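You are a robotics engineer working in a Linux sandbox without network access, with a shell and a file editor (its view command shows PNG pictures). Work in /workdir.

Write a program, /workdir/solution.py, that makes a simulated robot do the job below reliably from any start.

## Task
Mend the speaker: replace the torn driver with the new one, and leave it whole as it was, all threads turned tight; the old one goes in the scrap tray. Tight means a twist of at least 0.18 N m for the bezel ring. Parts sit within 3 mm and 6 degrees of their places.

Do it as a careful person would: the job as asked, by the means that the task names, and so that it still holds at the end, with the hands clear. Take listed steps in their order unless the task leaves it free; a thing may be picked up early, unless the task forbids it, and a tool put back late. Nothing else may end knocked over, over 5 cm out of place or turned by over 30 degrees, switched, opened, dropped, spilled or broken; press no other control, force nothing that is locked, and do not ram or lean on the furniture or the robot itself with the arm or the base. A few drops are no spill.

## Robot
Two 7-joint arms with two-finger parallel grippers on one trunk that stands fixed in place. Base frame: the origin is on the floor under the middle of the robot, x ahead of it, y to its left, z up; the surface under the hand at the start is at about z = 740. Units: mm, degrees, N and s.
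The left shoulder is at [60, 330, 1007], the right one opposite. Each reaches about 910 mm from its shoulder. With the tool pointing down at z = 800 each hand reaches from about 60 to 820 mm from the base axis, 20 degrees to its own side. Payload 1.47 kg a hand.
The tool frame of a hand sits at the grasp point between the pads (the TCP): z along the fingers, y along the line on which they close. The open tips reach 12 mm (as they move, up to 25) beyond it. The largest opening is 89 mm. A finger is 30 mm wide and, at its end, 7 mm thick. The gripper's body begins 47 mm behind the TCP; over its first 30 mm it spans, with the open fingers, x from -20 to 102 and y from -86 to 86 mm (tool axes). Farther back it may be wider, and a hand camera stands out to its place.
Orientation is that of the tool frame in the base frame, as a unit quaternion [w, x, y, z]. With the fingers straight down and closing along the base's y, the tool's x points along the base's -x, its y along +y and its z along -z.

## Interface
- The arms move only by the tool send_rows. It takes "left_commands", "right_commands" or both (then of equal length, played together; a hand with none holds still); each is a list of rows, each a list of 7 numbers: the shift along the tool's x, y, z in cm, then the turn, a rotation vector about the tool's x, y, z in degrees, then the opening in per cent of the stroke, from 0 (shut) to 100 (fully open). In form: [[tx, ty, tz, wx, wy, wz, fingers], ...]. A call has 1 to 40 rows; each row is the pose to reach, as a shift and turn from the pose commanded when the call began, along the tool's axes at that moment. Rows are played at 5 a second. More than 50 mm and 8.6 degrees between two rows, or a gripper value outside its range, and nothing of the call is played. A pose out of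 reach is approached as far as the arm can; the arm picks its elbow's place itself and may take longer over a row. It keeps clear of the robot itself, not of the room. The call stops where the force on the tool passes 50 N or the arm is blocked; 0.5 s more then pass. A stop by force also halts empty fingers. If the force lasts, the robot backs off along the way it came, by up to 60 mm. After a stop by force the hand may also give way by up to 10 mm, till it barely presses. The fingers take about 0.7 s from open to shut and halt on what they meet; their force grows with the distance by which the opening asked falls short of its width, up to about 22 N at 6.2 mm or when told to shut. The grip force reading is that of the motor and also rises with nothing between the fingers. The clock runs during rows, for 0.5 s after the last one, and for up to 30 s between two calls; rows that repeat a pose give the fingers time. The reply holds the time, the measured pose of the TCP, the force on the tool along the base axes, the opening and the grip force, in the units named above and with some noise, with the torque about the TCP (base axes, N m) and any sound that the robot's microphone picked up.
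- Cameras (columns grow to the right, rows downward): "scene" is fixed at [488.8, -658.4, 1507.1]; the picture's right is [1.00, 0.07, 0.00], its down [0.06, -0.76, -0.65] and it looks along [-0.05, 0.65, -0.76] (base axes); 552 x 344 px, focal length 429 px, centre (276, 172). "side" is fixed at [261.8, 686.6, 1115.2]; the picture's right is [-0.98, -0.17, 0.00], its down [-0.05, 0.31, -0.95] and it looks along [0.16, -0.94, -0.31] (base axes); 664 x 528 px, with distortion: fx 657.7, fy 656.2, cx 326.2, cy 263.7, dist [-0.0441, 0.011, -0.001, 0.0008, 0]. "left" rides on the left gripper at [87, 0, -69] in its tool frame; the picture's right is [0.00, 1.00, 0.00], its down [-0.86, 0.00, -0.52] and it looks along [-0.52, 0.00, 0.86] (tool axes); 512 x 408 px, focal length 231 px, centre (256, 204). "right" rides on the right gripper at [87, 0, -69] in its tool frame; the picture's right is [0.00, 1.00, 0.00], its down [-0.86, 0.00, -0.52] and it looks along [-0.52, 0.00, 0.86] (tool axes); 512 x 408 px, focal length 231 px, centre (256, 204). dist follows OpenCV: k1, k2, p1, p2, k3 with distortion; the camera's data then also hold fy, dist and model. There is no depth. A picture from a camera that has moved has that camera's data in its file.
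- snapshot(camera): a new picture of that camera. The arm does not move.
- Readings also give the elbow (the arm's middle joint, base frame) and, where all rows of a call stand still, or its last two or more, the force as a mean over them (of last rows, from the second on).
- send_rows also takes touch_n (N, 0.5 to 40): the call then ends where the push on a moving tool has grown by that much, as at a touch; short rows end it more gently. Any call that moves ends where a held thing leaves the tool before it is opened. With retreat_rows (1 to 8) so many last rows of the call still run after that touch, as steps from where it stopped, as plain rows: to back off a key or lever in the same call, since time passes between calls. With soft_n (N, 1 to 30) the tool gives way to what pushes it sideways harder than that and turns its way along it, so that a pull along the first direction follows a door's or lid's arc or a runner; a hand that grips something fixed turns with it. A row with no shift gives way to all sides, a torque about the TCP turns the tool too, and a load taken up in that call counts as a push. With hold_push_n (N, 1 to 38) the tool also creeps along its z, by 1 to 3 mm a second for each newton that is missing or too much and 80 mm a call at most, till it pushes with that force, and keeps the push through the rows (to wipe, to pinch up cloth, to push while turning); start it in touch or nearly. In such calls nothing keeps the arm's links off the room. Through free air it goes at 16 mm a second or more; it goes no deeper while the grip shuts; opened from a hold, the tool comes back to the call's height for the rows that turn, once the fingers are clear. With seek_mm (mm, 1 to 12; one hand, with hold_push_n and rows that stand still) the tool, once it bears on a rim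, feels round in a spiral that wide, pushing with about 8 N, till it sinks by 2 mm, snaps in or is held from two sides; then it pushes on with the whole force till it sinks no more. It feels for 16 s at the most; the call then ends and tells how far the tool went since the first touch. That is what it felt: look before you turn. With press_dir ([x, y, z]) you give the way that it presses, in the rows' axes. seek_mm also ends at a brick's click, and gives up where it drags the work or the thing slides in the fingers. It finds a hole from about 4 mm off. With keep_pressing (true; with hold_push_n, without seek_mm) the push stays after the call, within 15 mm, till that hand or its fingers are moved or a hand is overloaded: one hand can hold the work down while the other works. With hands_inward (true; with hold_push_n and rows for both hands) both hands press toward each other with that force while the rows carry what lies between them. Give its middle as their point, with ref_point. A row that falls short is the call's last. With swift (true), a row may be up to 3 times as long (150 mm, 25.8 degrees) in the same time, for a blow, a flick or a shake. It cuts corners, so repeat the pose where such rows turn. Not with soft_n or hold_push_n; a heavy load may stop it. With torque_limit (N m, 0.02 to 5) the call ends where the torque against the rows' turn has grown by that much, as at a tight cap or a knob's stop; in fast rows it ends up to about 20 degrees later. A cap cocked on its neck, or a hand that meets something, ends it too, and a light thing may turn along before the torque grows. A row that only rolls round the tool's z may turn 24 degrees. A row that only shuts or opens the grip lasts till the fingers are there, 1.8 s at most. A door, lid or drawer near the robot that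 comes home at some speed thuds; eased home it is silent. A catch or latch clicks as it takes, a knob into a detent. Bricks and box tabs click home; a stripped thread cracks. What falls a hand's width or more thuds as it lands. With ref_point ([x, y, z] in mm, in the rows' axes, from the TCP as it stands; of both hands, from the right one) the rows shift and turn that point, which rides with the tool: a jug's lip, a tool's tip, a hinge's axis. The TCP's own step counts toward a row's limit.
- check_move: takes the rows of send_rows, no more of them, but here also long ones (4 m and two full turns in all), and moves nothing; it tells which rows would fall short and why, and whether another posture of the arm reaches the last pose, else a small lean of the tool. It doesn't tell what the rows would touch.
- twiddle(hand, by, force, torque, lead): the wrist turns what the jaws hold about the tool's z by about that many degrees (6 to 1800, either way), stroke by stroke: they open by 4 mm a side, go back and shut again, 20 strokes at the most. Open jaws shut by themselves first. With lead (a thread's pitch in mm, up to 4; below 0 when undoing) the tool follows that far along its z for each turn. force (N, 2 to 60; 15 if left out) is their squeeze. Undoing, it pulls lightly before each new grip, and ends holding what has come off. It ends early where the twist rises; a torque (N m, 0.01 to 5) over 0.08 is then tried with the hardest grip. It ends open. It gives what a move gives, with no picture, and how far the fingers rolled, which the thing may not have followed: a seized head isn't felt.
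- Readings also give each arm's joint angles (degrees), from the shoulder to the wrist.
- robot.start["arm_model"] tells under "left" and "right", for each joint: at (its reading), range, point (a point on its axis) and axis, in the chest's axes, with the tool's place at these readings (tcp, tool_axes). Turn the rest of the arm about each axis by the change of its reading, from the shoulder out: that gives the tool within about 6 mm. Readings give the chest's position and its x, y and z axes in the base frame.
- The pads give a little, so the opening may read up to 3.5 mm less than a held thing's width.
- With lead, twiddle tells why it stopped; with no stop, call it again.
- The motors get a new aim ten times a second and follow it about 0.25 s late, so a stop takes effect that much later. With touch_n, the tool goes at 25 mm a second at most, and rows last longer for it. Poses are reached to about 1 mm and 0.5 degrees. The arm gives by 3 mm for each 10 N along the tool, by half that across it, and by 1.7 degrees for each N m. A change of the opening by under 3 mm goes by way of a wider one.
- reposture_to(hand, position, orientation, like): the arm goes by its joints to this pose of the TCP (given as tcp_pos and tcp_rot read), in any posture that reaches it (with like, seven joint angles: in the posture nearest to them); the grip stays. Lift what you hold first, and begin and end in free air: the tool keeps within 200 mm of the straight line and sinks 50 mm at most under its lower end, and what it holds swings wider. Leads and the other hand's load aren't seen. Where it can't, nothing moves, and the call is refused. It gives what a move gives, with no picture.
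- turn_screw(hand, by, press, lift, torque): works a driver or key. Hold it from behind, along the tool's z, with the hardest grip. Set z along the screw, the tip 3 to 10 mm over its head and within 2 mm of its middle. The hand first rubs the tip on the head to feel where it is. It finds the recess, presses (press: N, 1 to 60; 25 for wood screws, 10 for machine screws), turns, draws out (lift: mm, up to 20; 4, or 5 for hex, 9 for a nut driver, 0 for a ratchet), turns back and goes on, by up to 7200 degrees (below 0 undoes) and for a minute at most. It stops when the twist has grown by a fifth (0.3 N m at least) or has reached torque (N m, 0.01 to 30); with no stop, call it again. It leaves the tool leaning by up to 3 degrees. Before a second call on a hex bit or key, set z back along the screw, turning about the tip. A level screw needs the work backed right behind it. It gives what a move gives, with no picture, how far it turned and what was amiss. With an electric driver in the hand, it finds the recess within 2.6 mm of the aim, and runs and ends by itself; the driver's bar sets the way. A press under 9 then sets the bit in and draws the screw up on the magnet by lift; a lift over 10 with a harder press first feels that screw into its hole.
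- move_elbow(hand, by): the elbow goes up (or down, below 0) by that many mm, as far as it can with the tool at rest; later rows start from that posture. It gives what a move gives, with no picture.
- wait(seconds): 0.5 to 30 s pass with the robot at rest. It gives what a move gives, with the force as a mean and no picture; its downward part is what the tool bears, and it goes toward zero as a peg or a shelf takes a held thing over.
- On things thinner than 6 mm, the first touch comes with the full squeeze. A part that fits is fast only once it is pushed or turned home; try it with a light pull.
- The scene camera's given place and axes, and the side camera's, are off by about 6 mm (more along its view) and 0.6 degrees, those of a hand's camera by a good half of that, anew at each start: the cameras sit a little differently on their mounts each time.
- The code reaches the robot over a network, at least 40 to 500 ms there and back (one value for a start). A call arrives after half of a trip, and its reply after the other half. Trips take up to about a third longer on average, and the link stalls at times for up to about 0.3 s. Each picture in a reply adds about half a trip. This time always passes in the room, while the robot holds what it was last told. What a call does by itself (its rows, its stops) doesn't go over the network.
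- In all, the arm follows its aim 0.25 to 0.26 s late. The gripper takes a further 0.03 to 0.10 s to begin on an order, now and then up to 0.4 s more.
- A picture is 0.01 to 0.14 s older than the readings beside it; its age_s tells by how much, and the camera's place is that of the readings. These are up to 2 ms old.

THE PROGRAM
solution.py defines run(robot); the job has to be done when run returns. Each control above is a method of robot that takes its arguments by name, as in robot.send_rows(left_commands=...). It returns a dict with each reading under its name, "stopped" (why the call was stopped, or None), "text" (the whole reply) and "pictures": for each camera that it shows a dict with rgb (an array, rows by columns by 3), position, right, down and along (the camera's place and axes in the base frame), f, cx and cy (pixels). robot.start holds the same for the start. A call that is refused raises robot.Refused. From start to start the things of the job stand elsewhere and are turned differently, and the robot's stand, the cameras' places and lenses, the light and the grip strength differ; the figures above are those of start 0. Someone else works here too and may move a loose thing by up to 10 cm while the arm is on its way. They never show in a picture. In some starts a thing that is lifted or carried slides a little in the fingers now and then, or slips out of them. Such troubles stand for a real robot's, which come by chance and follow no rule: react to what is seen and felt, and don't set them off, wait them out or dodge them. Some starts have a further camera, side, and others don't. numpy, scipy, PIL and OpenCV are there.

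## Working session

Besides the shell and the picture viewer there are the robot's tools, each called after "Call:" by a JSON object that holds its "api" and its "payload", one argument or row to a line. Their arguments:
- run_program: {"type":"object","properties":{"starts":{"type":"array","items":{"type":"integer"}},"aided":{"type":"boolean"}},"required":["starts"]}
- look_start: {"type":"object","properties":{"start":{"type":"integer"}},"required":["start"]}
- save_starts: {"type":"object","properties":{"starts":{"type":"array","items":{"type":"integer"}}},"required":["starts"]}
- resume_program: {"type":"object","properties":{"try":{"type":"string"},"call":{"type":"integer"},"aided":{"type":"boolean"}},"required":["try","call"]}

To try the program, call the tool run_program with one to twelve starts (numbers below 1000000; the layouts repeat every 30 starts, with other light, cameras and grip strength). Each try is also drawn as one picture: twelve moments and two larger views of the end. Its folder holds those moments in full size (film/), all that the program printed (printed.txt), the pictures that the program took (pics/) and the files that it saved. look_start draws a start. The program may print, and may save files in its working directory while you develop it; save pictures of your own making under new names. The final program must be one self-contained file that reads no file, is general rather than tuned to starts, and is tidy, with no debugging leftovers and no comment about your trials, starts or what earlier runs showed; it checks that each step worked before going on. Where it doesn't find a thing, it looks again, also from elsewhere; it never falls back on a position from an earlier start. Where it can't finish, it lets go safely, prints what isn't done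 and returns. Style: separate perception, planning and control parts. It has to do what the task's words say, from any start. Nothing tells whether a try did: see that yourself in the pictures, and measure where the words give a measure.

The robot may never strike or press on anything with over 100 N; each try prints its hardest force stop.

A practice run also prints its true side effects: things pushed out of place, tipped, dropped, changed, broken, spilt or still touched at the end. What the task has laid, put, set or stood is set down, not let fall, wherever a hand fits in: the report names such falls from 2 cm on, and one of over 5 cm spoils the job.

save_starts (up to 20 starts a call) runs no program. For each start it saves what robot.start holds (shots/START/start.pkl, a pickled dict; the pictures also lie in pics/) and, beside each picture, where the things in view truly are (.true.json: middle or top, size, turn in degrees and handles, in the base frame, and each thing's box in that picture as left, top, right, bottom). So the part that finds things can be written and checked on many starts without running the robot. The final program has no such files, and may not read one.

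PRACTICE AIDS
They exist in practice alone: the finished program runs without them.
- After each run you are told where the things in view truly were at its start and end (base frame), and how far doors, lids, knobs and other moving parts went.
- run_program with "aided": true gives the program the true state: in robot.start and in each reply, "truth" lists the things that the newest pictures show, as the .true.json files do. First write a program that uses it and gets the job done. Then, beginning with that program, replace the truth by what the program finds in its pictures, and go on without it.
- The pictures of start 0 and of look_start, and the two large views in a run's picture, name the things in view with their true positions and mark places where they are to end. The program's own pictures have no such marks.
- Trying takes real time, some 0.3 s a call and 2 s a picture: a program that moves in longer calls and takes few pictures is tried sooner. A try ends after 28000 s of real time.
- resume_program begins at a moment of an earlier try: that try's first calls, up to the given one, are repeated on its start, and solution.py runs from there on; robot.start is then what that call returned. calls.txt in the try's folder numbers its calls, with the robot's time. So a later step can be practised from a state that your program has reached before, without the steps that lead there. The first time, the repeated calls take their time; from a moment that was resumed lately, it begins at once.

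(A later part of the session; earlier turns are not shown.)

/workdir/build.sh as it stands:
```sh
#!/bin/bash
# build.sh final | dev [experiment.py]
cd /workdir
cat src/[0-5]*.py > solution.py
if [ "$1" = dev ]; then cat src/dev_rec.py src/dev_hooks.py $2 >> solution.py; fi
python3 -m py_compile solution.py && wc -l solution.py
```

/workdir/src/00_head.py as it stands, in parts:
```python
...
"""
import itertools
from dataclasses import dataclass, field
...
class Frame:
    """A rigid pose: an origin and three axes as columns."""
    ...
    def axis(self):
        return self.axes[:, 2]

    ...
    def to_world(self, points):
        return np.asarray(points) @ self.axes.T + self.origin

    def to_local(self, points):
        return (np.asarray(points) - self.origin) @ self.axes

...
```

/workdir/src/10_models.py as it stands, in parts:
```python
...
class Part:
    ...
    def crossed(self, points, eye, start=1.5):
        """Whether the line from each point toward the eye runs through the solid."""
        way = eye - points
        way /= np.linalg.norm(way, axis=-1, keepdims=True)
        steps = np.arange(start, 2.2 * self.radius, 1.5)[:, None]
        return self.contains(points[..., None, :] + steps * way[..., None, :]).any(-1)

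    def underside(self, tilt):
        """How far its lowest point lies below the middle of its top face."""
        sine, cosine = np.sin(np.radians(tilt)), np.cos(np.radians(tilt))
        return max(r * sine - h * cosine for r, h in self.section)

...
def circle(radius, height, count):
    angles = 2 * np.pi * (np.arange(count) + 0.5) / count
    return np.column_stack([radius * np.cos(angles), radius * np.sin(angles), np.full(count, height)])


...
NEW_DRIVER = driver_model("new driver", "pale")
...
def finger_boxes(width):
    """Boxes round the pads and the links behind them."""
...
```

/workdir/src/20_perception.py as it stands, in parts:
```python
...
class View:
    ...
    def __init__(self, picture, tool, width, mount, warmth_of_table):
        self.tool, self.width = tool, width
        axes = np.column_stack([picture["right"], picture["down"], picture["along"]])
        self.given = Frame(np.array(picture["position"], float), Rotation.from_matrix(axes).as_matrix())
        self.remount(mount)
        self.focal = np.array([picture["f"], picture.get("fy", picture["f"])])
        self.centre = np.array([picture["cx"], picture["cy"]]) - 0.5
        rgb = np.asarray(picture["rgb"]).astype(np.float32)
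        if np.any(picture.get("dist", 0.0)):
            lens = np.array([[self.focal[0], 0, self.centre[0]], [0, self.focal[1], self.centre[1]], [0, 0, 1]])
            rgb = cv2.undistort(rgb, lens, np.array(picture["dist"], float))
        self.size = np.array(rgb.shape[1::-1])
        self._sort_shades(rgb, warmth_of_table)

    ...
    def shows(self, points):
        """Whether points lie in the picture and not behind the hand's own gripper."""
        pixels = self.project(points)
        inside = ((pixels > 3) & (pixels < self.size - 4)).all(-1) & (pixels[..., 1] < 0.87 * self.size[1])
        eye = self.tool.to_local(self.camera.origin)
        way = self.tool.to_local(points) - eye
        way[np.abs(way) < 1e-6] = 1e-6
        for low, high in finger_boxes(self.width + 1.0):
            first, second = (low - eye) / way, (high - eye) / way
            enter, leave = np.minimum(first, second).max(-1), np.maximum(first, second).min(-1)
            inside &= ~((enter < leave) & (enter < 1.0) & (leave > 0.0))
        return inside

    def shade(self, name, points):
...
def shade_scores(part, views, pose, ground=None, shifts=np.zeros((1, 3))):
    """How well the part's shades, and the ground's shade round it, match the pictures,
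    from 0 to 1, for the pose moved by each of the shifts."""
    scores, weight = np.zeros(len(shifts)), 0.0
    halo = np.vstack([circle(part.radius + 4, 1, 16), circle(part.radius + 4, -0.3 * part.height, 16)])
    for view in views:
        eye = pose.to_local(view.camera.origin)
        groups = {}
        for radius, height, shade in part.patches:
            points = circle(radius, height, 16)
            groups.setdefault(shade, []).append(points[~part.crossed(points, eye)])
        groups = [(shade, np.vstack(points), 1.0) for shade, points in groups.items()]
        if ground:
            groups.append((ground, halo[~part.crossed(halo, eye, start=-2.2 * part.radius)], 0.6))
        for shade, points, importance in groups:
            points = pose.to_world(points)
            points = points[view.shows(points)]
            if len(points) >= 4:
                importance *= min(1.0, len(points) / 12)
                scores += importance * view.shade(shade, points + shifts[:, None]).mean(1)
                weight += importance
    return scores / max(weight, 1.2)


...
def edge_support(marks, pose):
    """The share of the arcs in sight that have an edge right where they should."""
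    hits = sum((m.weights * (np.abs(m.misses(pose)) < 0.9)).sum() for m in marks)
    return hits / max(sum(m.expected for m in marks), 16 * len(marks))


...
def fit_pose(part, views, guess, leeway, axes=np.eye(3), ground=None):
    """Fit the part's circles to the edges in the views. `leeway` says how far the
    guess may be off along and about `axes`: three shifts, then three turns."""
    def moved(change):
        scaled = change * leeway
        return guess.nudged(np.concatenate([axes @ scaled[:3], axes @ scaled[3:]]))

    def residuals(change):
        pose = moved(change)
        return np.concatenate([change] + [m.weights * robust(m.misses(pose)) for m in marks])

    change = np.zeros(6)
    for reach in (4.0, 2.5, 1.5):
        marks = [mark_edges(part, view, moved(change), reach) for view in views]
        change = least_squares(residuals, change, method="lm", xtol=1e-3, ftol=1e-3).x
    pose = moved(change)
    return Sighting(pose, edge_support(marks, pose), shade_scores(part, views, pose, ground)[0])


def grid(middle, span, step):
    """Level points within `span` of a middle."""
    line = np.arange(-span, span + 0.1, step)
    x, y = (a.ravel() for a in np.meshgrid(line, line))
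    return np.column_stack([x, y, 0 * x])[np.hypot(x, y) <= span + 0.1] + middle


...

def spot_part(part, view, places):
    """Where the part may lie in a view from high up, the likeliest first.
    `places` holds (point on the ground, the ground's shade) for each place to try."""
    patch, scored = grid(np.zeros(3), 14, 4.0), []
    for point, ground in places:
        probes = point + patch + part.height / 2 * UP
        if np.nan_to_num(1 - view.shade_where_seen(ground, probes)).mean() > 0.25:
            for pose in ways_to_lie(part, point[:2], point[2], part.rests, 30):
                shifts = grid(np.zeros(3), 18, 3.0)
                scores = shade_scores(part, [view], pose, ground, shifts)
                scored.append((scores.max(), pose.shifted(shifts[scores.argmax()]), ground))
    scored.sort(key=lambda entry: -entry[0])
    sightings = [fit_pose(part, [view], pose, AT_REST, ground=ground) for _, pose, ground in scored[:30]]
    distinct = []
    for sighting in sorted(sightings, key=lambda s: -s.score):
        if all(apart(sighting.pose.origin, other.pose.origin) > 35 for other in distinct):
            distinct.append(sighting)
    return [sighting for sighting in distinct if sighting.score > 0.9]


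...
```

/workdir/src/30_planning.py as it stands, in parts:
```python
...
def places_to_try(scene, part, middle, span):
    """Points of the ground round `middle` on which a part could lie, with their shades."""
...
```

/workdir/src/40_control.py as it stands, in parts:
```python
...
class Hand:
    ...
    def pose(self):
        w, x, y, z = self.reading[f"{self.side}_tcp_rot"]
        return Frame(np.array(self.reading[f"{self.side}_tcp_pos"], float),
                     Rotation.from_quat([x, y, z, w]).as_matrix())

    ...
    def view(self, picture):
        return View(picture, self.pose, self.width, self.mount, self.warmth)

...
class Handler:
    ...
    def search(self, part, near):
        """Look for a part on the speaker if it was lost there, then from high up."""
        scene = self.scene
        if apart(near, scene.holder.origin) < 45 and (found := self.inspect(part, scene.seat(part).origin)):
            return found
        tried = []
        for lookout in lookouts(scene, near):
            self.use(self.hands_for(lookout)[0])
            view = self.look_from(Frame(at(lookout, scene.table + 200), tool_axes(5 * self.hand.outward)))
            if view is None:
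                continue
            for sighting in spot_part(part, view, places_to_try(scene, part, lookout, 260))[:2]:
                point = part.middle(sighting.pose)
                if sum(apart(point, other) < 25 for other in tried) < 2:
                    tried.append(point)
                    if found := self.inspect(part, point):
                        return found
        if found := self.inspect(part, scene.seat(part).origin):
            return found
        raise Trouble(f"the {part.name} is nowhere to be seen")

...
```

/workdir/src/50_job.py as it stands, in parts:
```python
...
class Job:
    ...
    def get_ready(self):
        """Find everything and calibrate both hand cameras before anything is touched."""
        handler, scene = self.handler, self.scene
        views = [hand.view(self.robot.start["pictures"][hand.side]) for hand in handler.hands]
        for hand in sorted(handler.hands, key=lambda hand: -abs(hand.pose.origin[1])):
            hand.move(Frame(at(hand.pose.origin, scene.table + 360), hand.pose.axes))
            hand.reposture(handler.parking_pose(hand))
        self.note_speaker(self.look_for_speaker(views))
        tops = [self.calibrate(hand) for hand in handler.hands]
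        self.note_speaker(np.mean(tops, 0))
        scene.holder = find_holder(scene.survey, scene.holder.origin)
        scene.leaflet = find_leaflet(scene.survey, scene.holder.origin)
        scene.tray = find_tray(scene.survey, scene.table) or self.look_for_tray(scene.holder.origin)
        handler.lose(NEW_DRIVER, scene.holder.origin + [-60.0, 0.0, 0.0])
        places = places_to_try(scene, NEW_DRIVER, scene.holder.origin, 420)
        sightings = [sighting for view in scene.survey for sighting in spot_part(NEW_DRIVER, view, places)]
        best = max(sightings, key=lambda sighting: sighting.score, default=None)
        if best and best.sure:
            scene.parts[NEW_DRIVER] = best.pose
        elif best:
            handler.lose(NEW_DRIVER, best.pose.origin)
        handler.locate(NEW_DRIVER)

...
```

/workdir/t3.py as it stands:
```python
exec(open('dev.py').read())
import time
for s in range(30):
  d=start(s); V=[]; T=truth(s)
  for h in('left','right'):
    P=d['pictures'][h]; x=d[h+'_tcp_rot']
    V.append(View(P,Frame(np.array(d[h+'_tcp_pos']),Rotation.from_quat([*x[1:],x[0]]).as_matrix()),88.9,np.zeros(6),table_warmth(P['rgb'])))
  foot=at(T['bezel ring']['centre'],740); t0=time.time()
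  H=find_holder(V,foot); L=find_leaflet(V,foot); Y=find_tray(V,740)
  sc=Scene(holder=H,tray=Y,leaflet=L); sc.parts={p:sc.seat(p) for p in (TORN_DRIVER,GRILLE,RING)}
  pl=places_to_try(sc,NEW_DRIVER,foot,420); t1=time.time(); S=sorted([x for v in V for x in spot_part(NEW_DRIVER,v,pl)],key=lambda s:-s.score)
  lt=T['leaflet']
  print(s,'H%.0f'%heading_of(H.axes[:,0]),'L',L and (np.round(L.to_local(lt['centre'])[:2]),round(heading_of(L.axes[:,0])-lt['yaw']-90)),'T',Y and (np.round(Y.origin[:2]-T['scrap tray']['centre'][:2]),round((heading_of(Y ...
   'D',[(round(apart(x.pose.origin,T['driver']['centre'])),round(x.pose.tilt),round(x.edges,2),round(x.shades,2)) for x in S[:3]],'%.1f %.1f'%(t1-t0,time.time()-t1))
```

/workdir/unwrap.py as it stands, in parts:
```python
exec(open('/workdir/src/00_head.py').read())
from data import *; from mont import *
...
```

```bash
cd /workdir && python3 - <<'EOF'
p='src/10_models.py'; s=open(p).read()
s=s.replace('''    def underside(self, tilt):''','''    @functools.cache
    def patches_in_sight(self, polar):
        """Points of each shade, and points of the ground round it (under None), that
        show to an eye in its x-z plane, this many degrees off its axis."""
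        eye, groups = 200 * np.array([np.sin(np.radians(polar)), 0.0, np.cos(np.radians(polar))]), {}
        for radius, height, shade in self.patches:
            points = circle(radius, height, 16)
            groups.setdefault(shade, []).append(points[~self.crossed(points, eye)])
        halo = np.vstack([circle(self.radius + 4, 1, 16), circle(self.radius + 4, -0.3 * self.height, 16)])
        groups[None] = [halo[~self.crossed(halo, eye, start=-2.2 * self.radius)]]
        return {shade: np.vstack(points) for shade, points in groups.items()}

    def underside(self, tilt):''')
open(p,'w').write(s)
p='src/00_head.py'; s=open(p).read()
s=s.replace("import itertools","import functools\nimport itertools")
open(p,'w').write(s)
p='src/20_perception.py'; s=open(p).read()
a=s.index("    halo = np.vstack"); b=s.index("    return scores / max(weight, 1.2)")
s=s[:a]+'''    for view in views:
        x, y, z = pose.to_local(view.camera.origin)
        spin = np.arctan2(y, x)
        facing = Frame(pose.origin, pose.axes @ [[np.cos(spin), -np.sin(spin), 0], [np.sin(spin), np.cos(spin), 0], [0, 0, 1]])
        groups = part.patches_in_sight(3 * round(np.degrees(np.arctan2(np.hypot(x, y), z)) / 3))
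        points = facing.to_world(np.vstack(list(groups.values())))
        names = np.repeat(np.arange(len(groups)), [len(group) for group in groups.values()])
        names[~view.shows(points)] = -1
        pixels = view.pixel_numbers(points, shifts)
        for number, shade in enumerate(groups):
            chosen = names == number
            if chosen.sum() >= 4 and (shade or ground):
                importance = min(1.0, chosen.sum() / 12) * (1.0 if shade else 0.6)
                scores += importance * view.shades[shade or ground].ravel()[pixels[chosen]].mean(0)
                weight += importance
'''+s[b:]
s=s.replace('''        way = self.tool.to_local(points) - eye
        way[np.abs(way) < 1e-6] = 1e-6
        for low, high in finger_boxes(self.width + 1.0):
            first, second = (low - eye) / way, (high - eye) / way
            enter, leave = np.minimum(first, second).max(-1), np.maximum(first, second).min(-1)
            inside &= ~((enter < leave) & (enter < 1.0) & (leave > 0.0))
        return inside
''','''        way = np.moveaxis(self.tool.to_local(points) - eye, -1, 0).reshape(3, -1)
        way[np.abs(way) < 1e-6] = 1e-6
        first, second = ((self.fingers[:, corner] - eye)[..., None] / way for corner in (0, 1))
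        enter, leave = np.minimum(first, second).max(1), np.maximum(first, second).min(1)
        return inside & ~((enter < leave) & (enter < 1.0) & (leave > 0.0)).any(0).reshape(inside.shape)

    def pixel_numbers(self, points, shifts):
        """Indices into the flattened picture, for each point moved by each shift."""
        x, y, z = np.float32(self.camera.to_local(points).T[..., None]) + np.float32(shifts @ self.camera.axes).T[:, None]
        z = np.maximum(z, 1)
        column, row = (np.int32(v / z * float(f) + float(c + 0.5)).clip(0, n - 1)
                       for v, f, c, n in zip((x, y), self.focal, self.centre, self.size))
        return row * self.size[0] + column
''')
s=s.replace("self.tool, self.width = tool, width","self.tool, self.fingers = tool, finger_boxes(width + 1.0)")
s=s.replace('''def spot_part(part, view, places):''','''def spot_part(part, view, places, tilts):''').replace("point[2], part.rests, 30):\n                shifts = grid(np.zeros(3), 18, 3.0)\n","point[2], tilts, 30):\n")
s=s.replace("patch, scored = grid(np.zeros(3), 14, 4.0), []","patch, shifts, scored = grid(np.zeros(3), 14, 4.0), grid(np.zeros(3), 18, 3.0), []")
s=s.replace("return hits / max(sum(m.expected for m in marks), 16 * len(marks))","return float(hits / max(sum(m.expected for m in marks), 16 * len(marks)))")
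s=s.replace("shade_scores(part, views, pose, ground)[0])","float(shade_scores(part, views, pose, ground)[0]))")
open(p,'w').write(s)
p='src/40_control.py'; s=open(p).read()
s=s.replace("places_to_try(scene, part, lookout, 260))[:2]","places_to_try(scene, part, lookout, 260), part.rests)[:2]")
open(p,'w').write(s)
p='src/50_job.py'; s=open(p).read()
s=s.replace("spot_part(NEW_DRIVER, view, places)]","spot_part(NEW_DRIVER, view, places, [0.0])]")
open(p,'w').write(s)
s=open('t3.py').read().replace("lt=T['leaflet']","lt=T.get('leaflet') or dict(centre=[0,0,0],yaw=0); T.setdefault('driver',lt); T.setdefault('scrap tray',lt)").replace("v,pl)","v,pl,[0.])")
open('t3.py','w').write(s)
EOF
python3 t3.py
```

```text
0 H93 L (array([93., -1.]), 0) T (array([-2., 12.]), 0) D [(4, 0, 0.93, 0.88), (16, 0, 0.46, 0.66), (201, 0, 0.44, 0.5)] 2.3 3.5
1 H87 L (array([92.,  4.]), 1) T (array([ 2., -3.]), 0) D [(7, 1, 0.9, 0.88), (3, 0, 0.79, 0.76), (176, 0, 0.25, 0.75)] 2.5 4.1
2 H93 L (array([94.,  1.]), 0) T (array([0., 8.]), -2) D [(2, 0, 0.95, 0.88), (0, 0, 0.83, 0.75), (162, 0, 0.59, 0.46)] 2.1 3.8
3 H87 L (array([94., 10.]), 0) T (array([-13., -10.]), 85) D [(6, 0, 1.0, 0.85), (282, 0, 0.5, 0.47)] 2.0 3.7
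4 H90 L (array([92., -3.]), 0) T (array([1., 3.]), -1) D [(1, 0, 0.93, 0.92), (5, 1, 0.91, 0.9), (96, 0, 0.45, 0.48)] 2.2 3.8
5 H90 L (array([96., -1.]), 0) T (array([ 3., -1.]), 0) D [(10, 0, 0.79, 0.83)] 2.1 3.7
6 H90 L (array([98.,  3.]), 0) T (array([-6.,  2.]), -1) D [(5, 0, 0.93, 0.9), (5, 0, 0.84, 0.84), (306, 0, 0.42, 0.49)] 2.2 4.0
7 H90 L (array([93.,  5.]), 1) T (array([-1., -3.]), 0) D [(2, 1, 0.95, 0.87), (4, 1, 0.91, 0.85), (117, 0, 0.51, 0.49)] 2.1 3.9
8 H87 L (array([93., -5.]), -1) T (array([ 2., -2.]), 0) D [(8, 1, 0.93, 0.89), (7, 0, 0.85, 0.72), (103, 0, 0.48, 0.44)] 2.2 3.9
9 H90 L (array([-643.,  169.]), -80) T (array([4., 2.]), -1) D [(6, 0, 0.86, 0.88), (3, 0, 0.82, 0.78), (182, 0, 0.44, 0.52)] 2.2 3.8
10 H90 L (array([92.,  5.]), 1) T (array([4., 2.]), 0) D [(4, 0, 0.95, 0.79), (5, 0, 0.82, 0.77)] 2.4 4.1
11 H90 L (array([92.,  2.]), -1) T (array([1., 1.]), 0) D [(2, 0, 0.93, 0.91), (3, 0, 0.86, 0.88), (159, 0, 0.56, 0.49)] 2.1 4.1
12 H87 L (array([90., -4.]), 0) T (array([ 0., -1.]), 1) D [(3, 1, 0.95, 0.9), (3, 1, 0.93, 0.87)] 2.5 4.2
13 H90 L (array([-673.,  119.]), -84) T (array([0., 3.]), 0) D [(4, 1, 0.87, 0.89), (3, 0, 0.88, 0.72), (249, 0, 0.28, 0.75)] 1.9 3.7
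14 H90 L (array([94., -2.]), -1) T None D [(2, 0, 0.95, 0.85), (4, 1, 0.91, 0.89), (267, 0, 0.42, 0.55)] 2.2 4.1
15 H90 L (array([-622.,  184.]), -82) T (array([-1., -3.]), -2) D [(6, 0, 0.95, 0.89), (2, 1, 0.91, 0.76), (236, 0, 0.54, 0.48)] 2.4 4.0
16 H87 L (array([84.,  3.]), 0) T (array([ 1., -3.]), 1) D [(10, 0, 0.91, 0.86), (9, 1, 0.82, 0.81), (248, 0, 0.56, 0.44)] 2.4 3.9
17 H90 L (array([92.,  3.]), 0) T (array([ 3., -2.]), 0) D [(2, 0, 0.93, 0.91), (4, 0, 1.0, 0.77), (91, 0, 0.61, 0.49)] 2.6 3.9
18 H90 L (array([100.,  -5.]), 1) T (array([1., 1.]), 0) D [(2, 0, 0.94, 0.88), (9, 0, 0.91, 0.87), (268, 0, 0.52, 0.48)] 2.1 4.3
19 H90 L (array([-645.,  215.]), -76) T (array([-1.,  7.]), 0) D [(2, 0, 0.86, 0.77), (3, 0, 0.88, 0.7), (304, 0, 0.57, 0.44)] 2.3 5.2
20 H90 L (array([94.,  8.]), 0) T (array([6., 1.]), -27) D [(3, 0, 0.9, 0.89), (9, 0, 0.91, 0.85), (296, 0, 0.5, 0.48)] 3.3 4.8
21 H90 L (array([95., -0.]), 0) T (array([-2., 11.]), -2) D [(6, 0, 0.95, 0.87), (4, 0, 0.97, 0.85), (180, 0, 0.47, 0.48)] 2.7 5.2
22 H90 L (array([-736.,  138.]), -88) T (array([-1.,  2.]), 0) D [(5, 0, 0.97, 0.93), (3, 0, 0.91, 0.86), (360, 0, 0.51, 0.53)] 2.5 5.3
23 H90 L (array([-605.,  192.]), -84) T (array([ 7., -2.]), 0) D [(3, 0, 1.0, 0.82), (3, 0, 0.92, 0.88), (183, 0, 0.44, 0.49)] 2.8 4.7
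24 H90 L (array([91., -1.]), 1) T (array([2., 2.]), 0) D [(2, 0, 1.0, 0.85), (6, 0, 0.94, 0.89)] 2.4 4.9
25 H90 L (array([91.,  4.]), 0) T (array([-1., -6.]), 0) D [(7, 1, 0.87, 0.85), (3, 1, 0.9, 0.78)] 2.5 3.8
26 H90 L (array([96., -3.]), 0) T (array([-0., -1.]), 0) D [(1, 0, 1.0, 0.83), (2, 1, 0.85, 0.84), (492, 0, 0.42, 0.49)] 2.0 5.1
27 H90 L (array([90., -1.]), 1) T (array([-2., -2.]), 0) D [(4, 1, 0.83, 0.82), (3, 1, 0.85, 0.74), (166, 0, 0.44, 0.56)] 2.5 4.5
28 H90 L (array([93.,  0.]), -1) T (array([2., 0.]), 0) D [(3, 0, 0.95, 0.92), (1, 0, 0.86, 0.82), (510, 0, 0.46, 0.73)] 2.3 4.1
29 H90 L (array([93.,  5.]), 0) T (array([2., 5.]), 1) D [(1, 0, 0.89, 0.8), (1, 0, 0.8, 0.72), (241, 0, 0.45, 0.48)] 2.1 4.7
```

```bash
cd /workdir && ./build.sh dev
```

```text
1656 solution.py
```

Call:
{"api": "run_program", "payload": {
  "starts": [1,3],
  "aided": true
}}

```text
start 1: the program ran to its end; ended at 590 s after 204 calls; force stops 0; side effects: none; picture: runs/009_start1/film.png
truly, at the start (base frame, mm): driver middle [391.0, -256.0, 754.0], turned -47.0 degrees; round grille middle [460.0, -60.0, 828.0], turned -90.0 degrees; bezel ring middle [460.0, -60.0, 820.0], turned -90.0 degrees; torn driver middle [460.0, -60.0, 810.0], turned -90.0 degrees; can scrap top [347.0, 73.0, 744.0], turned -92.0 degrees; scrap tray middle [347.0, 73.0, 752.0], turned -92.0 degrees; leaflet middle [638.0, -132.0, 873.0], turned -83.0 degrees
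truly, at the end (base frame, mm): driver middle [459.0, -59.0, 810.0], turned -47.0 degrees; round grille middle [460.0, -59.0, 828.0], turned -90.0 degrees; bezel ring middle [460.0, -60.0, 820.0], turned -116.0 degrees; torn driver middle [348.0, 73.0, 758.0], turned -89.0 degrees; can scrap top [347.0, 73.0, 744.0], turned -92.0 degrees; spider ring middle [370.0, -600.0, 746.0], turned -90.0 degrees; woofer cone middle [530.0, -650.0, 755.0], turned -90.0 degrees; voice coil middle [360.0, -720.0, 769.0], turned -90.0 degrees
Setback: the scrap tray is not where it was.
The speaker is mended.

start 3: the program ran to its end; ended at 497 s after 242 calls; force stops 0; side effects: none; picture: runs/009_start3/film.png
truly, at the start (base frame, mm): driver middle [324.0, -27.0, 754.0], turned 122.0 degrees; round grille middle [410.0, 90.0, 828.0], turned -90.0 degrees; bezel ring middle [410.0, 90.0, 820.0], turned -90.0 degrees; torn driver middle [410.0, 90.0, 810.0], turned -90.0 degrees; can scrap top [306.0, 324.0, 744.0], turned -86.0 degrees; leaflet middle [675.0, 178.0, 873.0], turned -84.0 degrees; scrap tray middle [306.0, 324.0, 752.0], turned -86.0 degrees
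truly, at the end (base frame, mm): driver middle [410.0, 91.0, 810.0], turned 121.0 degrees; round grille middle [410.0, 90.0, 828.0], turned -89.0 degrees; bezel ring middle [410.0, 90.0, 820.0], turned -177.0 degrees; torn driver middle [306.0, 324.0, 758.0], turned -90.0 degrees; can scrap top [306.0, 324.0, 744.0], turned -86.0 degrees; woofer cone middle [480.0, -500.0, 755.0], turned -90.0 degrees; spider ring middle [320.0, -450.0, 746.0], turned -90.0 degrees; voice coil middle [310.0, -570.0, 769.0], turned -90.0 degrees; scrap tray middle [306.0, 324.0, 752.0], turned -86.0 degrees; woofer frame middle [417.0, -740.0, 782.0], turned -90.0 degrees
The speaker is mended.
```

```bash
cd /workdir && cut -c1-190 runs/009_start1/log.txt
```

```text
[4 8s]     find_speaker S(F([458.4 -62.  841.2] t0.3 h-173) e0.95 s0.85)  0.5s
[4 8s] calibrate left
[16 34s]     calibrate [[ 2.3 -0.1  4.7  0.3  0.1 -0.2] [459.8 -59.9 836. ] 0.92]  0.9s
[21 47s] calibrate right
[33 76s]     calibrate [[ 0.6 -0.3  7.1 -0.   0.6 -0.3] [460.  -59.4 836.6] 0.84]  1.0s
[39 91s]     find_holder F([459.9 -59.6 741.3] t0.0 h0)  0.2s
[39 91s]     find_leaflet F([ 547.1 -148.3  741.3] t0.0 h0)  5.0s
[39 91s]     find_tray F([349.   71.6 741.3] t0.0 h0)  0.2s
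[39 91s]     spot_part [S(F([ 391.5 -255.6  769.8] t0.4 h101) e0.95 s0.90)] new driver mid [ 391.5 -255.7  755.8] TRUE [391.0, -256.0, 754.0] t0 2.1s
[39 91s]     spot_part [] new driver TRUE [391.0, -256.0, 754.0] t0 1.9s
[39 91s]     spot_part [S(F([ 392.4 -253.   769.3] t0.2 h156) e0.92 s0.84)] new driver mid [ 392.4 -253.   755.3] TRUE [391.0, -256.0, 754.0] t0 1.7s
[39 91s]     spot_part [S(F([ 391.9 -254.8  769.3] t0.2 h165) e1.00 s0.81)] new driver mid [ 392.  -254.8  755.3] TRUE [391.0, -256.0, 754.0] t0 2.0s
[39 91s] reach_for bezel ring
[42 109s]     confirm S(F([460.2 -59.4 836.1] t0.3 h-97) e0.71 s0.61) bezel ring mid [460.2 -59.3 821.1] TRUE [460.0, -60.0, 820.0] t0 0.1s
[44 114s] unscrew
[45 188s]     twiddle ->  tcp [460.2 -59.5 840.8] rolled -970.0
[46 206s]    STOP twiddle it has come off its thread and is still held [460.3, -61.0, 847.4]
[46 206s]     twiddle -> it has come off its thread and is still held tcp [460.3 -61.  847.4] rolled -180.0
[46 206s] take bezel ring
[48 207s]     find_in_hand S(F([461.7 -60.5 847.3] t1.4 h-108) e0.77 s0.87) bezel ring mid [461.8 -60.2 832.3] TRUE [461.0, -61.0, 832.0] t1 0.0s
[48 207s]     check_grasp -> True grasp [-1.2 -0.8  0.2] sw 0.4 w 56.8
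[48 207s] set_down [ 339.9 -159.6  741.3]
[52 215s]     find_in_hand S(F([ 340.2 -157.1  808.9] t0.6 h175) e0.90 s0.99) bezel ring mid [ 340.4 -157.1  793.9] TRUE [339.0, -157.0, 794.0] t0 0.0s
[52 215s]     check_grasp -> True grasp [-1.5  0.1  0.1] sw 0.8 w 56.8
[54 221s]     lower F([ 338.4 -159.2  771.8] t179.6 h160) -> -1.47 tcp [ 339.5 -160.3  770.3] F [-0.6, 0.8, 0.6]
[54 221s] let_go F([ 339.9 -159.6  771.3] t0.0 h0)
[57 225s]     confirm S(F([ 340.  -160.1  771. ] t0.2 h-148) e0.81 s1.00) bezel ring mid [ 340.  -160.1  756. ] TRUE [339.0, -160.0, 755.0] t0 0.1s
[57 225s] reach_for grille
[61 231s]     confirm S(F([460.  -59.7 833.4] t0.3 h-174) e0.82 s0.82) grille mid [460.  -59.7 829.4] TRUE [460.0, -60.0, 828.0] t0 0.1s
[63 236s] take grille
[65 238s]     find_in_hand S(F([459.6 -61.5 833. ] t0.2 h-64) e0.92 s0.77) grille mid [459.6 -61.5 829. ] TRUE [460.0, -61.0, 828.0] t0 0.0s
[65 238s]     check_grasp -> True grasp [-0.9 -0.  16.8] sw -0.2 w 48.0
[65 238s] set_down [ 479.9 -219.6  741.3]
[69 246s]     find_in_hand S(F([ 480.5 -219.8  785.3] t1.1 h-146) e0.96 s0.72) grille mid [ 480.6 -219.8  781.3] TRUE [480.0, -219.0, 781.0] t0 0.0s
[69 246s]     check_grasp -> True grasp [-1.8 -0.2 17.7] sw 0.5 w 48.0
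[71 252s]     lower F([ 478.2 -218.8  767.4] t179.8 h-20) -> -1.50 tcp [ 478.2 -219.3  765.9] F [0.3, -0.1, 0.5]
[71 252s] let_go F([ 479.9 -219.6  749.3] t0.0 h0)
[74 255s]     confirm S(F([ 479.1 -219.3  749.4] t0.3 h-179) e0.96 s0.91) grille mid [ 479.2 -219.3  745.4] TRUE [479.0, -219.0, 744.0] t0 0.1s
[74 255s] scrap
[74 255s] look_for_tray [349.   71.6 741.3]
[78 263s]     find_tray F([348.4  74.4 741.3] t0.0 h0)  0.0s
[78 263s] reach_for torn driver [348.4  74.4 741.3]
[81 267s]     confirm S(F([459.1 -59.1 825.9] t1.4 h159) e0.78 s0.90) torn driver mid [459.4 -59.2 811.9] TRUE [460.0, -60.0, 810.0] t0 0.1s
[83 273s] take torn driver
[85 275s]     find_in_hand S(F([460.5 -60.9 824.5] t0.4 h-126) e0.59 s0.96) torn driver mid [460.6 -60.9 810.5] TRUE [460.0, -61.0, 810.0] t0 3.4s
[85 275s]     check_grasp -> True grasp [-1.7  0.  18.4] sw 0.1 w 47.9
[85 275s] set_down [348.4  74.4 745.3] fn
[89 286s]     tray_is_at False  0.0s
[89 286s]   !! set_down Setback('the scrap tray is not where it was')
[89 286s] recover
[91 290s]     find_in_hand S(F([349.8  71.9 809.6] t0.7 h-120) e0.77 s0.83) torn driver mid [349.9  72.  795.6] TRUE [349.0, 72.0, 795.0] t1 0.0s
[91 290s]     check_grasp -> True grasp [-1.6  0.  18.3] sw 0.5 w 47.9
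[91 290s] set_down [ 459.9 -339.6  741.3]
[94 299s]     find_in_hand S(F([ 459.7 -337.7  806. ] t0.5 h-37) e0.71 s0.91) torn driver mid [ 459.6 -337.6  792. ] TRUE [459.0, -338.0, 791.0] t0 0.0s
[94 299s]     check_grasp -> True grasp [-1.2  0.1 18.5] sw -0.1 w 47.9
[96 306s]     lower F([ 459.  -339.4  788. ] t179.5 h160) -> -0.86 tcp [ 459.1 -338.7  787.1] F [-0.5, 0.7, 0.2]
[96 306s] let_go F([ 459.9 -339.6  769.3] t0.0 h0)
[99 309s]     confirm S(F([ 460.1 -338.7  769.1] t0.3 h163) e0.84 s0.90) torn driver mid [ 460.2 -338.7  755.1] TRUE [460.0, -339.0, 754.0] t0 0.1s
[99 309s] scrap
[99 309s] look_for_tray [348.4  74.4 741.3]
[104 320s]     find_tray F([347.3  72.4 741.3] t0.0 h0)  0.0s
[104 320s] reach_for torn driver [347.3  72.4 741.3]
[109 332s]     confirm S(F([ 460.1 -338.7  769.1] t0.6 h162) e0.86 s0.90) torn driver mid [ 460.2 -338.8  755.1] TRUE [460.0, -339.0, 754.0] t0 0.1s
[111 337s] take torn driver
[113 339s]     find_in_hand S(F([ 460.  -339.3  768.6] t0.1 h56) e0.77 s0.92) torn driver mid [ 460.  -339.3  754.6] TRUE [460.0, -339.0, 754.0] t0 0.0s
[113 339s]     check_grasp -> True grasp [ 0.7  0.1 16.9] sw -0.3 w 48.2
[113 339s] set_down [347.3  72.4 745.3] fn
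[117 351s]     tray_is_at True  0.0s
[118 351s]     find_in_hand S(F([347.7  71.8 806.9] t0.2 h-19) e0.77 s0.84) torn driver mid [347.7  71.8 792.9] TRUE [347.0, 72.0, 793.0] t0 0.0s
[118 351s]     check_grasp -> True grasp [ 0.7 -0.  17.1] sw -0.1 w 48.2
[120 357s]     lower F([347.9  72.2 790.4] t179.7 h-20) -> -0.72 tcp [348.4  73.3 789.7] F [0.1, 0.3, 0.5]
[120 357s] let_go F([347.3  72.4 773.3] t0.0 h0)
[123 361s]     confirm S(F([348.2  73.3 773.1] t0.4 h160) e0.91 s0.83) torn driver mid [348.3  73.2 759.1] TRUE [348.0, 73.0, 758.0] t0 0.1s
[123 361s] reach_for new driver [459.9 -59.6 741.3]
[128 370s]     confirm S(F([ 391.  -256.   769.5] t0.6 h143) e0.90 s0.94) new driver mid [ 391.1 -256.1  755.5] TRUE [391.0, -256.0, 754.0] t0 0.1s
[130 375s] take new driver
[132 377s]     find_in_hand S(F([ 392.  -254.2  768.8] t0.4 h-165) e0.80 s0.96) new driver mid [ 392.1 -254.2  754.8] TRUE [392.0, -254.0, 754.0] t0 0.0s
[132 377s]     check_grasp -> True grasp [ 1.2  0.2 17.7] sw 0.1 w 47.3
[132 377s] fit new driver
[135 385s]     find_in_hand S(F([460.3 -59.1 860.6] t0.5 h-137) e0.71 s0.86) new driver mid [460.4 -59.1 846.6] TRUE [460.0, -59.0, 846.0] t0 0.0s
[135 385s]     check_grasp -> True grasp [ 1.5 -0.3 17.7] sw 0.0 w 47.3
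[138 392s]     lower F([461.4 -59.9 842.9] t180.0 h0) -> -0.25 tcp [461.5 -60.4 842.7] F [-0.1, -0.1, 0.2]
[139 392s]     find_in_hand S(F([460.5 -60.1 824.7] t0.6 h-125) e0.66 s0.85) new driver mid [460.6 -60.  810.7] TRUE [460.0, -60.0, 810.0] t0 3.0s
[139 392s]     confirm S(F([460.3 -60.  824.9] t0.6 h-113) e0.65 s0.85) new driver mid [460.4 -59.9 810.9] TRUE [460.0, -60.0, 810.0] t0 0.1s
[143 403s]     lower F([461.1 -59.9 843.1] t180.0 h0) -> -0.60 tcp [460.7 -59.8 842.5] F [1.1, 0.5, 0.8]
[144 403s]     find_in_hand S(F([460.  -59.5 824.3] t0.4 h-168) e0.69 s0.84) new driver mid [460.1 -59.5 810.3] TRUE [459.0, -59.0, 810.0] t0 4.5s
[144 403s]     confirm S(F([459.6 -59.4 824.7] t0.3 h-134) e0.68 s0.85) new driver mid [459.7 -59.3 810.7] TRUE [459.0, -59.0, 810.0] t0 0.1s
[144 403s] let_go F([459.6 -59.4 825.3] t0.0 h0)
[147 412s]     confirm S(F([459.4 -58.9 825.4] t0.1 h-153) e0.74 s0.96) new driver mid [459.5 -58.9 811.4] TRUE [459.0, -59.0, 810.0] t0 0.1s
[147 412s] reach_for grille [459.9 -59.6 741.3]
[151 418s]     confirm S(F([ 479.3 -219.1  749.5] t0.5 h-170) e0.97 s0.92) grille mid [ 479.4 -219.1  745.5] TRUE [479.0, -219.0, 744.0] t0 0.1s
[153 424s] take grille
[155 425s]     find_in_hand S(F([ 479.7 -217.8  748.8] t0.9 h-175) e0.87 s0.72) grille mid [ 479.7 -217.8  744.8] TRUE [480.0, -218.0, 744.0] t0 0.0s
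[155 425s]     check_grasp -> True grasp [ 0.2 -0.1 17.6] sw 0.6 w 47.8
[155 425s] fit grille
[158 432s]     find_in_hand S(F([459.6 -59.  847.3] t0.8 h159) e0.83 s0.77) grille mid [459.7 -59.  843.3] TRUE [460.0, -59.0, 842.0] t0 0.0s
[158 432s]     check_grasp -> True grasp [ 0.8 -0.4 17.7] sw 0.6 w 47.8
[161 439s]     lower F([460.8 -59.5 851. ] t180.0 h0) -> -0.46 tcp [460.3 -59.7 850.5] F [0.6, -0.4, 1.0]
[162 439s]     find_in_hand S(F([460.1 -59.6 832.8] t0.4 h-115) e0.87 s0.77) grille mid [460.1 -59.5 828.8] TRUE [460.0, -59.0, 828.0] t0 0.0s
[162 439s]     confirm S(F([459.9 -59.5 833. ] t0.5 h-102) e0.87 s0.77) grille mid [459.9 -59.5 829. ] TRUE [460.0, -59.0, 828.0] t0 0.1s
[162 439s] let_go F([459.9 -59.5 833.3] t0.0 h0)
[165 444s]     confirm S(F([460.  -59.2 833.4] t0.3 h-177) e0.85 s0.83) grille mid [460.  -59.2 829.4] TRUE [460.0, -59.0, 828.0] t0 0.1s
[165 444s] reach_for bezel ring [459.9 -59.6 741.3]
[169 450s]     confirm S(F([ 339.9 -160.   770.6] t0.3 h-129) e0.79 s1.00) bezel ring mid [ 340.  -159.9  755.6] TRUE [339.0, -160.0, 755.0] t0 0.1s
[171 456s] take bezel ring
[173 458s]     find_in_hand S(F([ 340.7 -159.9  769.8] t1.1 h-170) e0.74 s0.98) bezel ring mid [ 341.  -159.8  754.8] TRUE [340.0, -159.0, 755.0] t0 0.0s
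[173 458s]     check_grasp -> True grasp [-1.5 -0.1 -3. ] sw 0.9 w 56.6
[173 458s] screw_on
[176 464s]     find_in_hand S(F([457.5 -59.1 879.7] t0.6 h150) e0.92 s0.93) bezel ring mid [457.6 -59.1 864.7] TRUE [457.0, -59.0, 864.0] t0 0.0s
[176 464s]     check_grasp -> True grasp [-0.9 -0.5 -3.5] sw 0.5 w 56.6
[181 476s]     find_in_hand S(F([459.9 -58.3 844.9] t0.8 h156) e0.79 s0.94) bezel ring mid [460.1 -58.4 829.9] TRUE [459.0, -58.0, 830.0] t0 0.0s
[181 476s]     check_grasp -> True grasp [-0.9  0.  -3.5] sw 0.7 w 56.6
[187 485s]     find_in_hand S(F([460.7 -60.4 841.3] t0.8 h170) e0.80 s0.93) bezel ring mid [461.  -60.4 826.3] TRUE [460.0, -60.0, 826.0] t0 0.0s
[187 485s]     check_grasp -> True grasp [-1.  -0.5 -3.3] sw 0.7 w 56.6
[187 485s] tighten F([459.9 -59.6 842.3] t0.0 h0)
[190 559s]    STOP twiddle the twist at the wrist rose to the torque asked for [460.1, -59.8, 833.8]
[190 559s]     twiddle -> the twist at the wrist rose to the torque asked for tcp [460.1 -59.8 833.8] rolled 1095.0
[191 561s] inspect bezel ring [459.9 -59.6 836.3]
[202 580s]     make_out S(F([460.4 -59.5 836.3] t0.4 h129) e0.77 s0.65) bezel ring mid [460.5 -59.5 821.3] TRUE [460.0, -60.0, 820.0] t0 2.6s
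```

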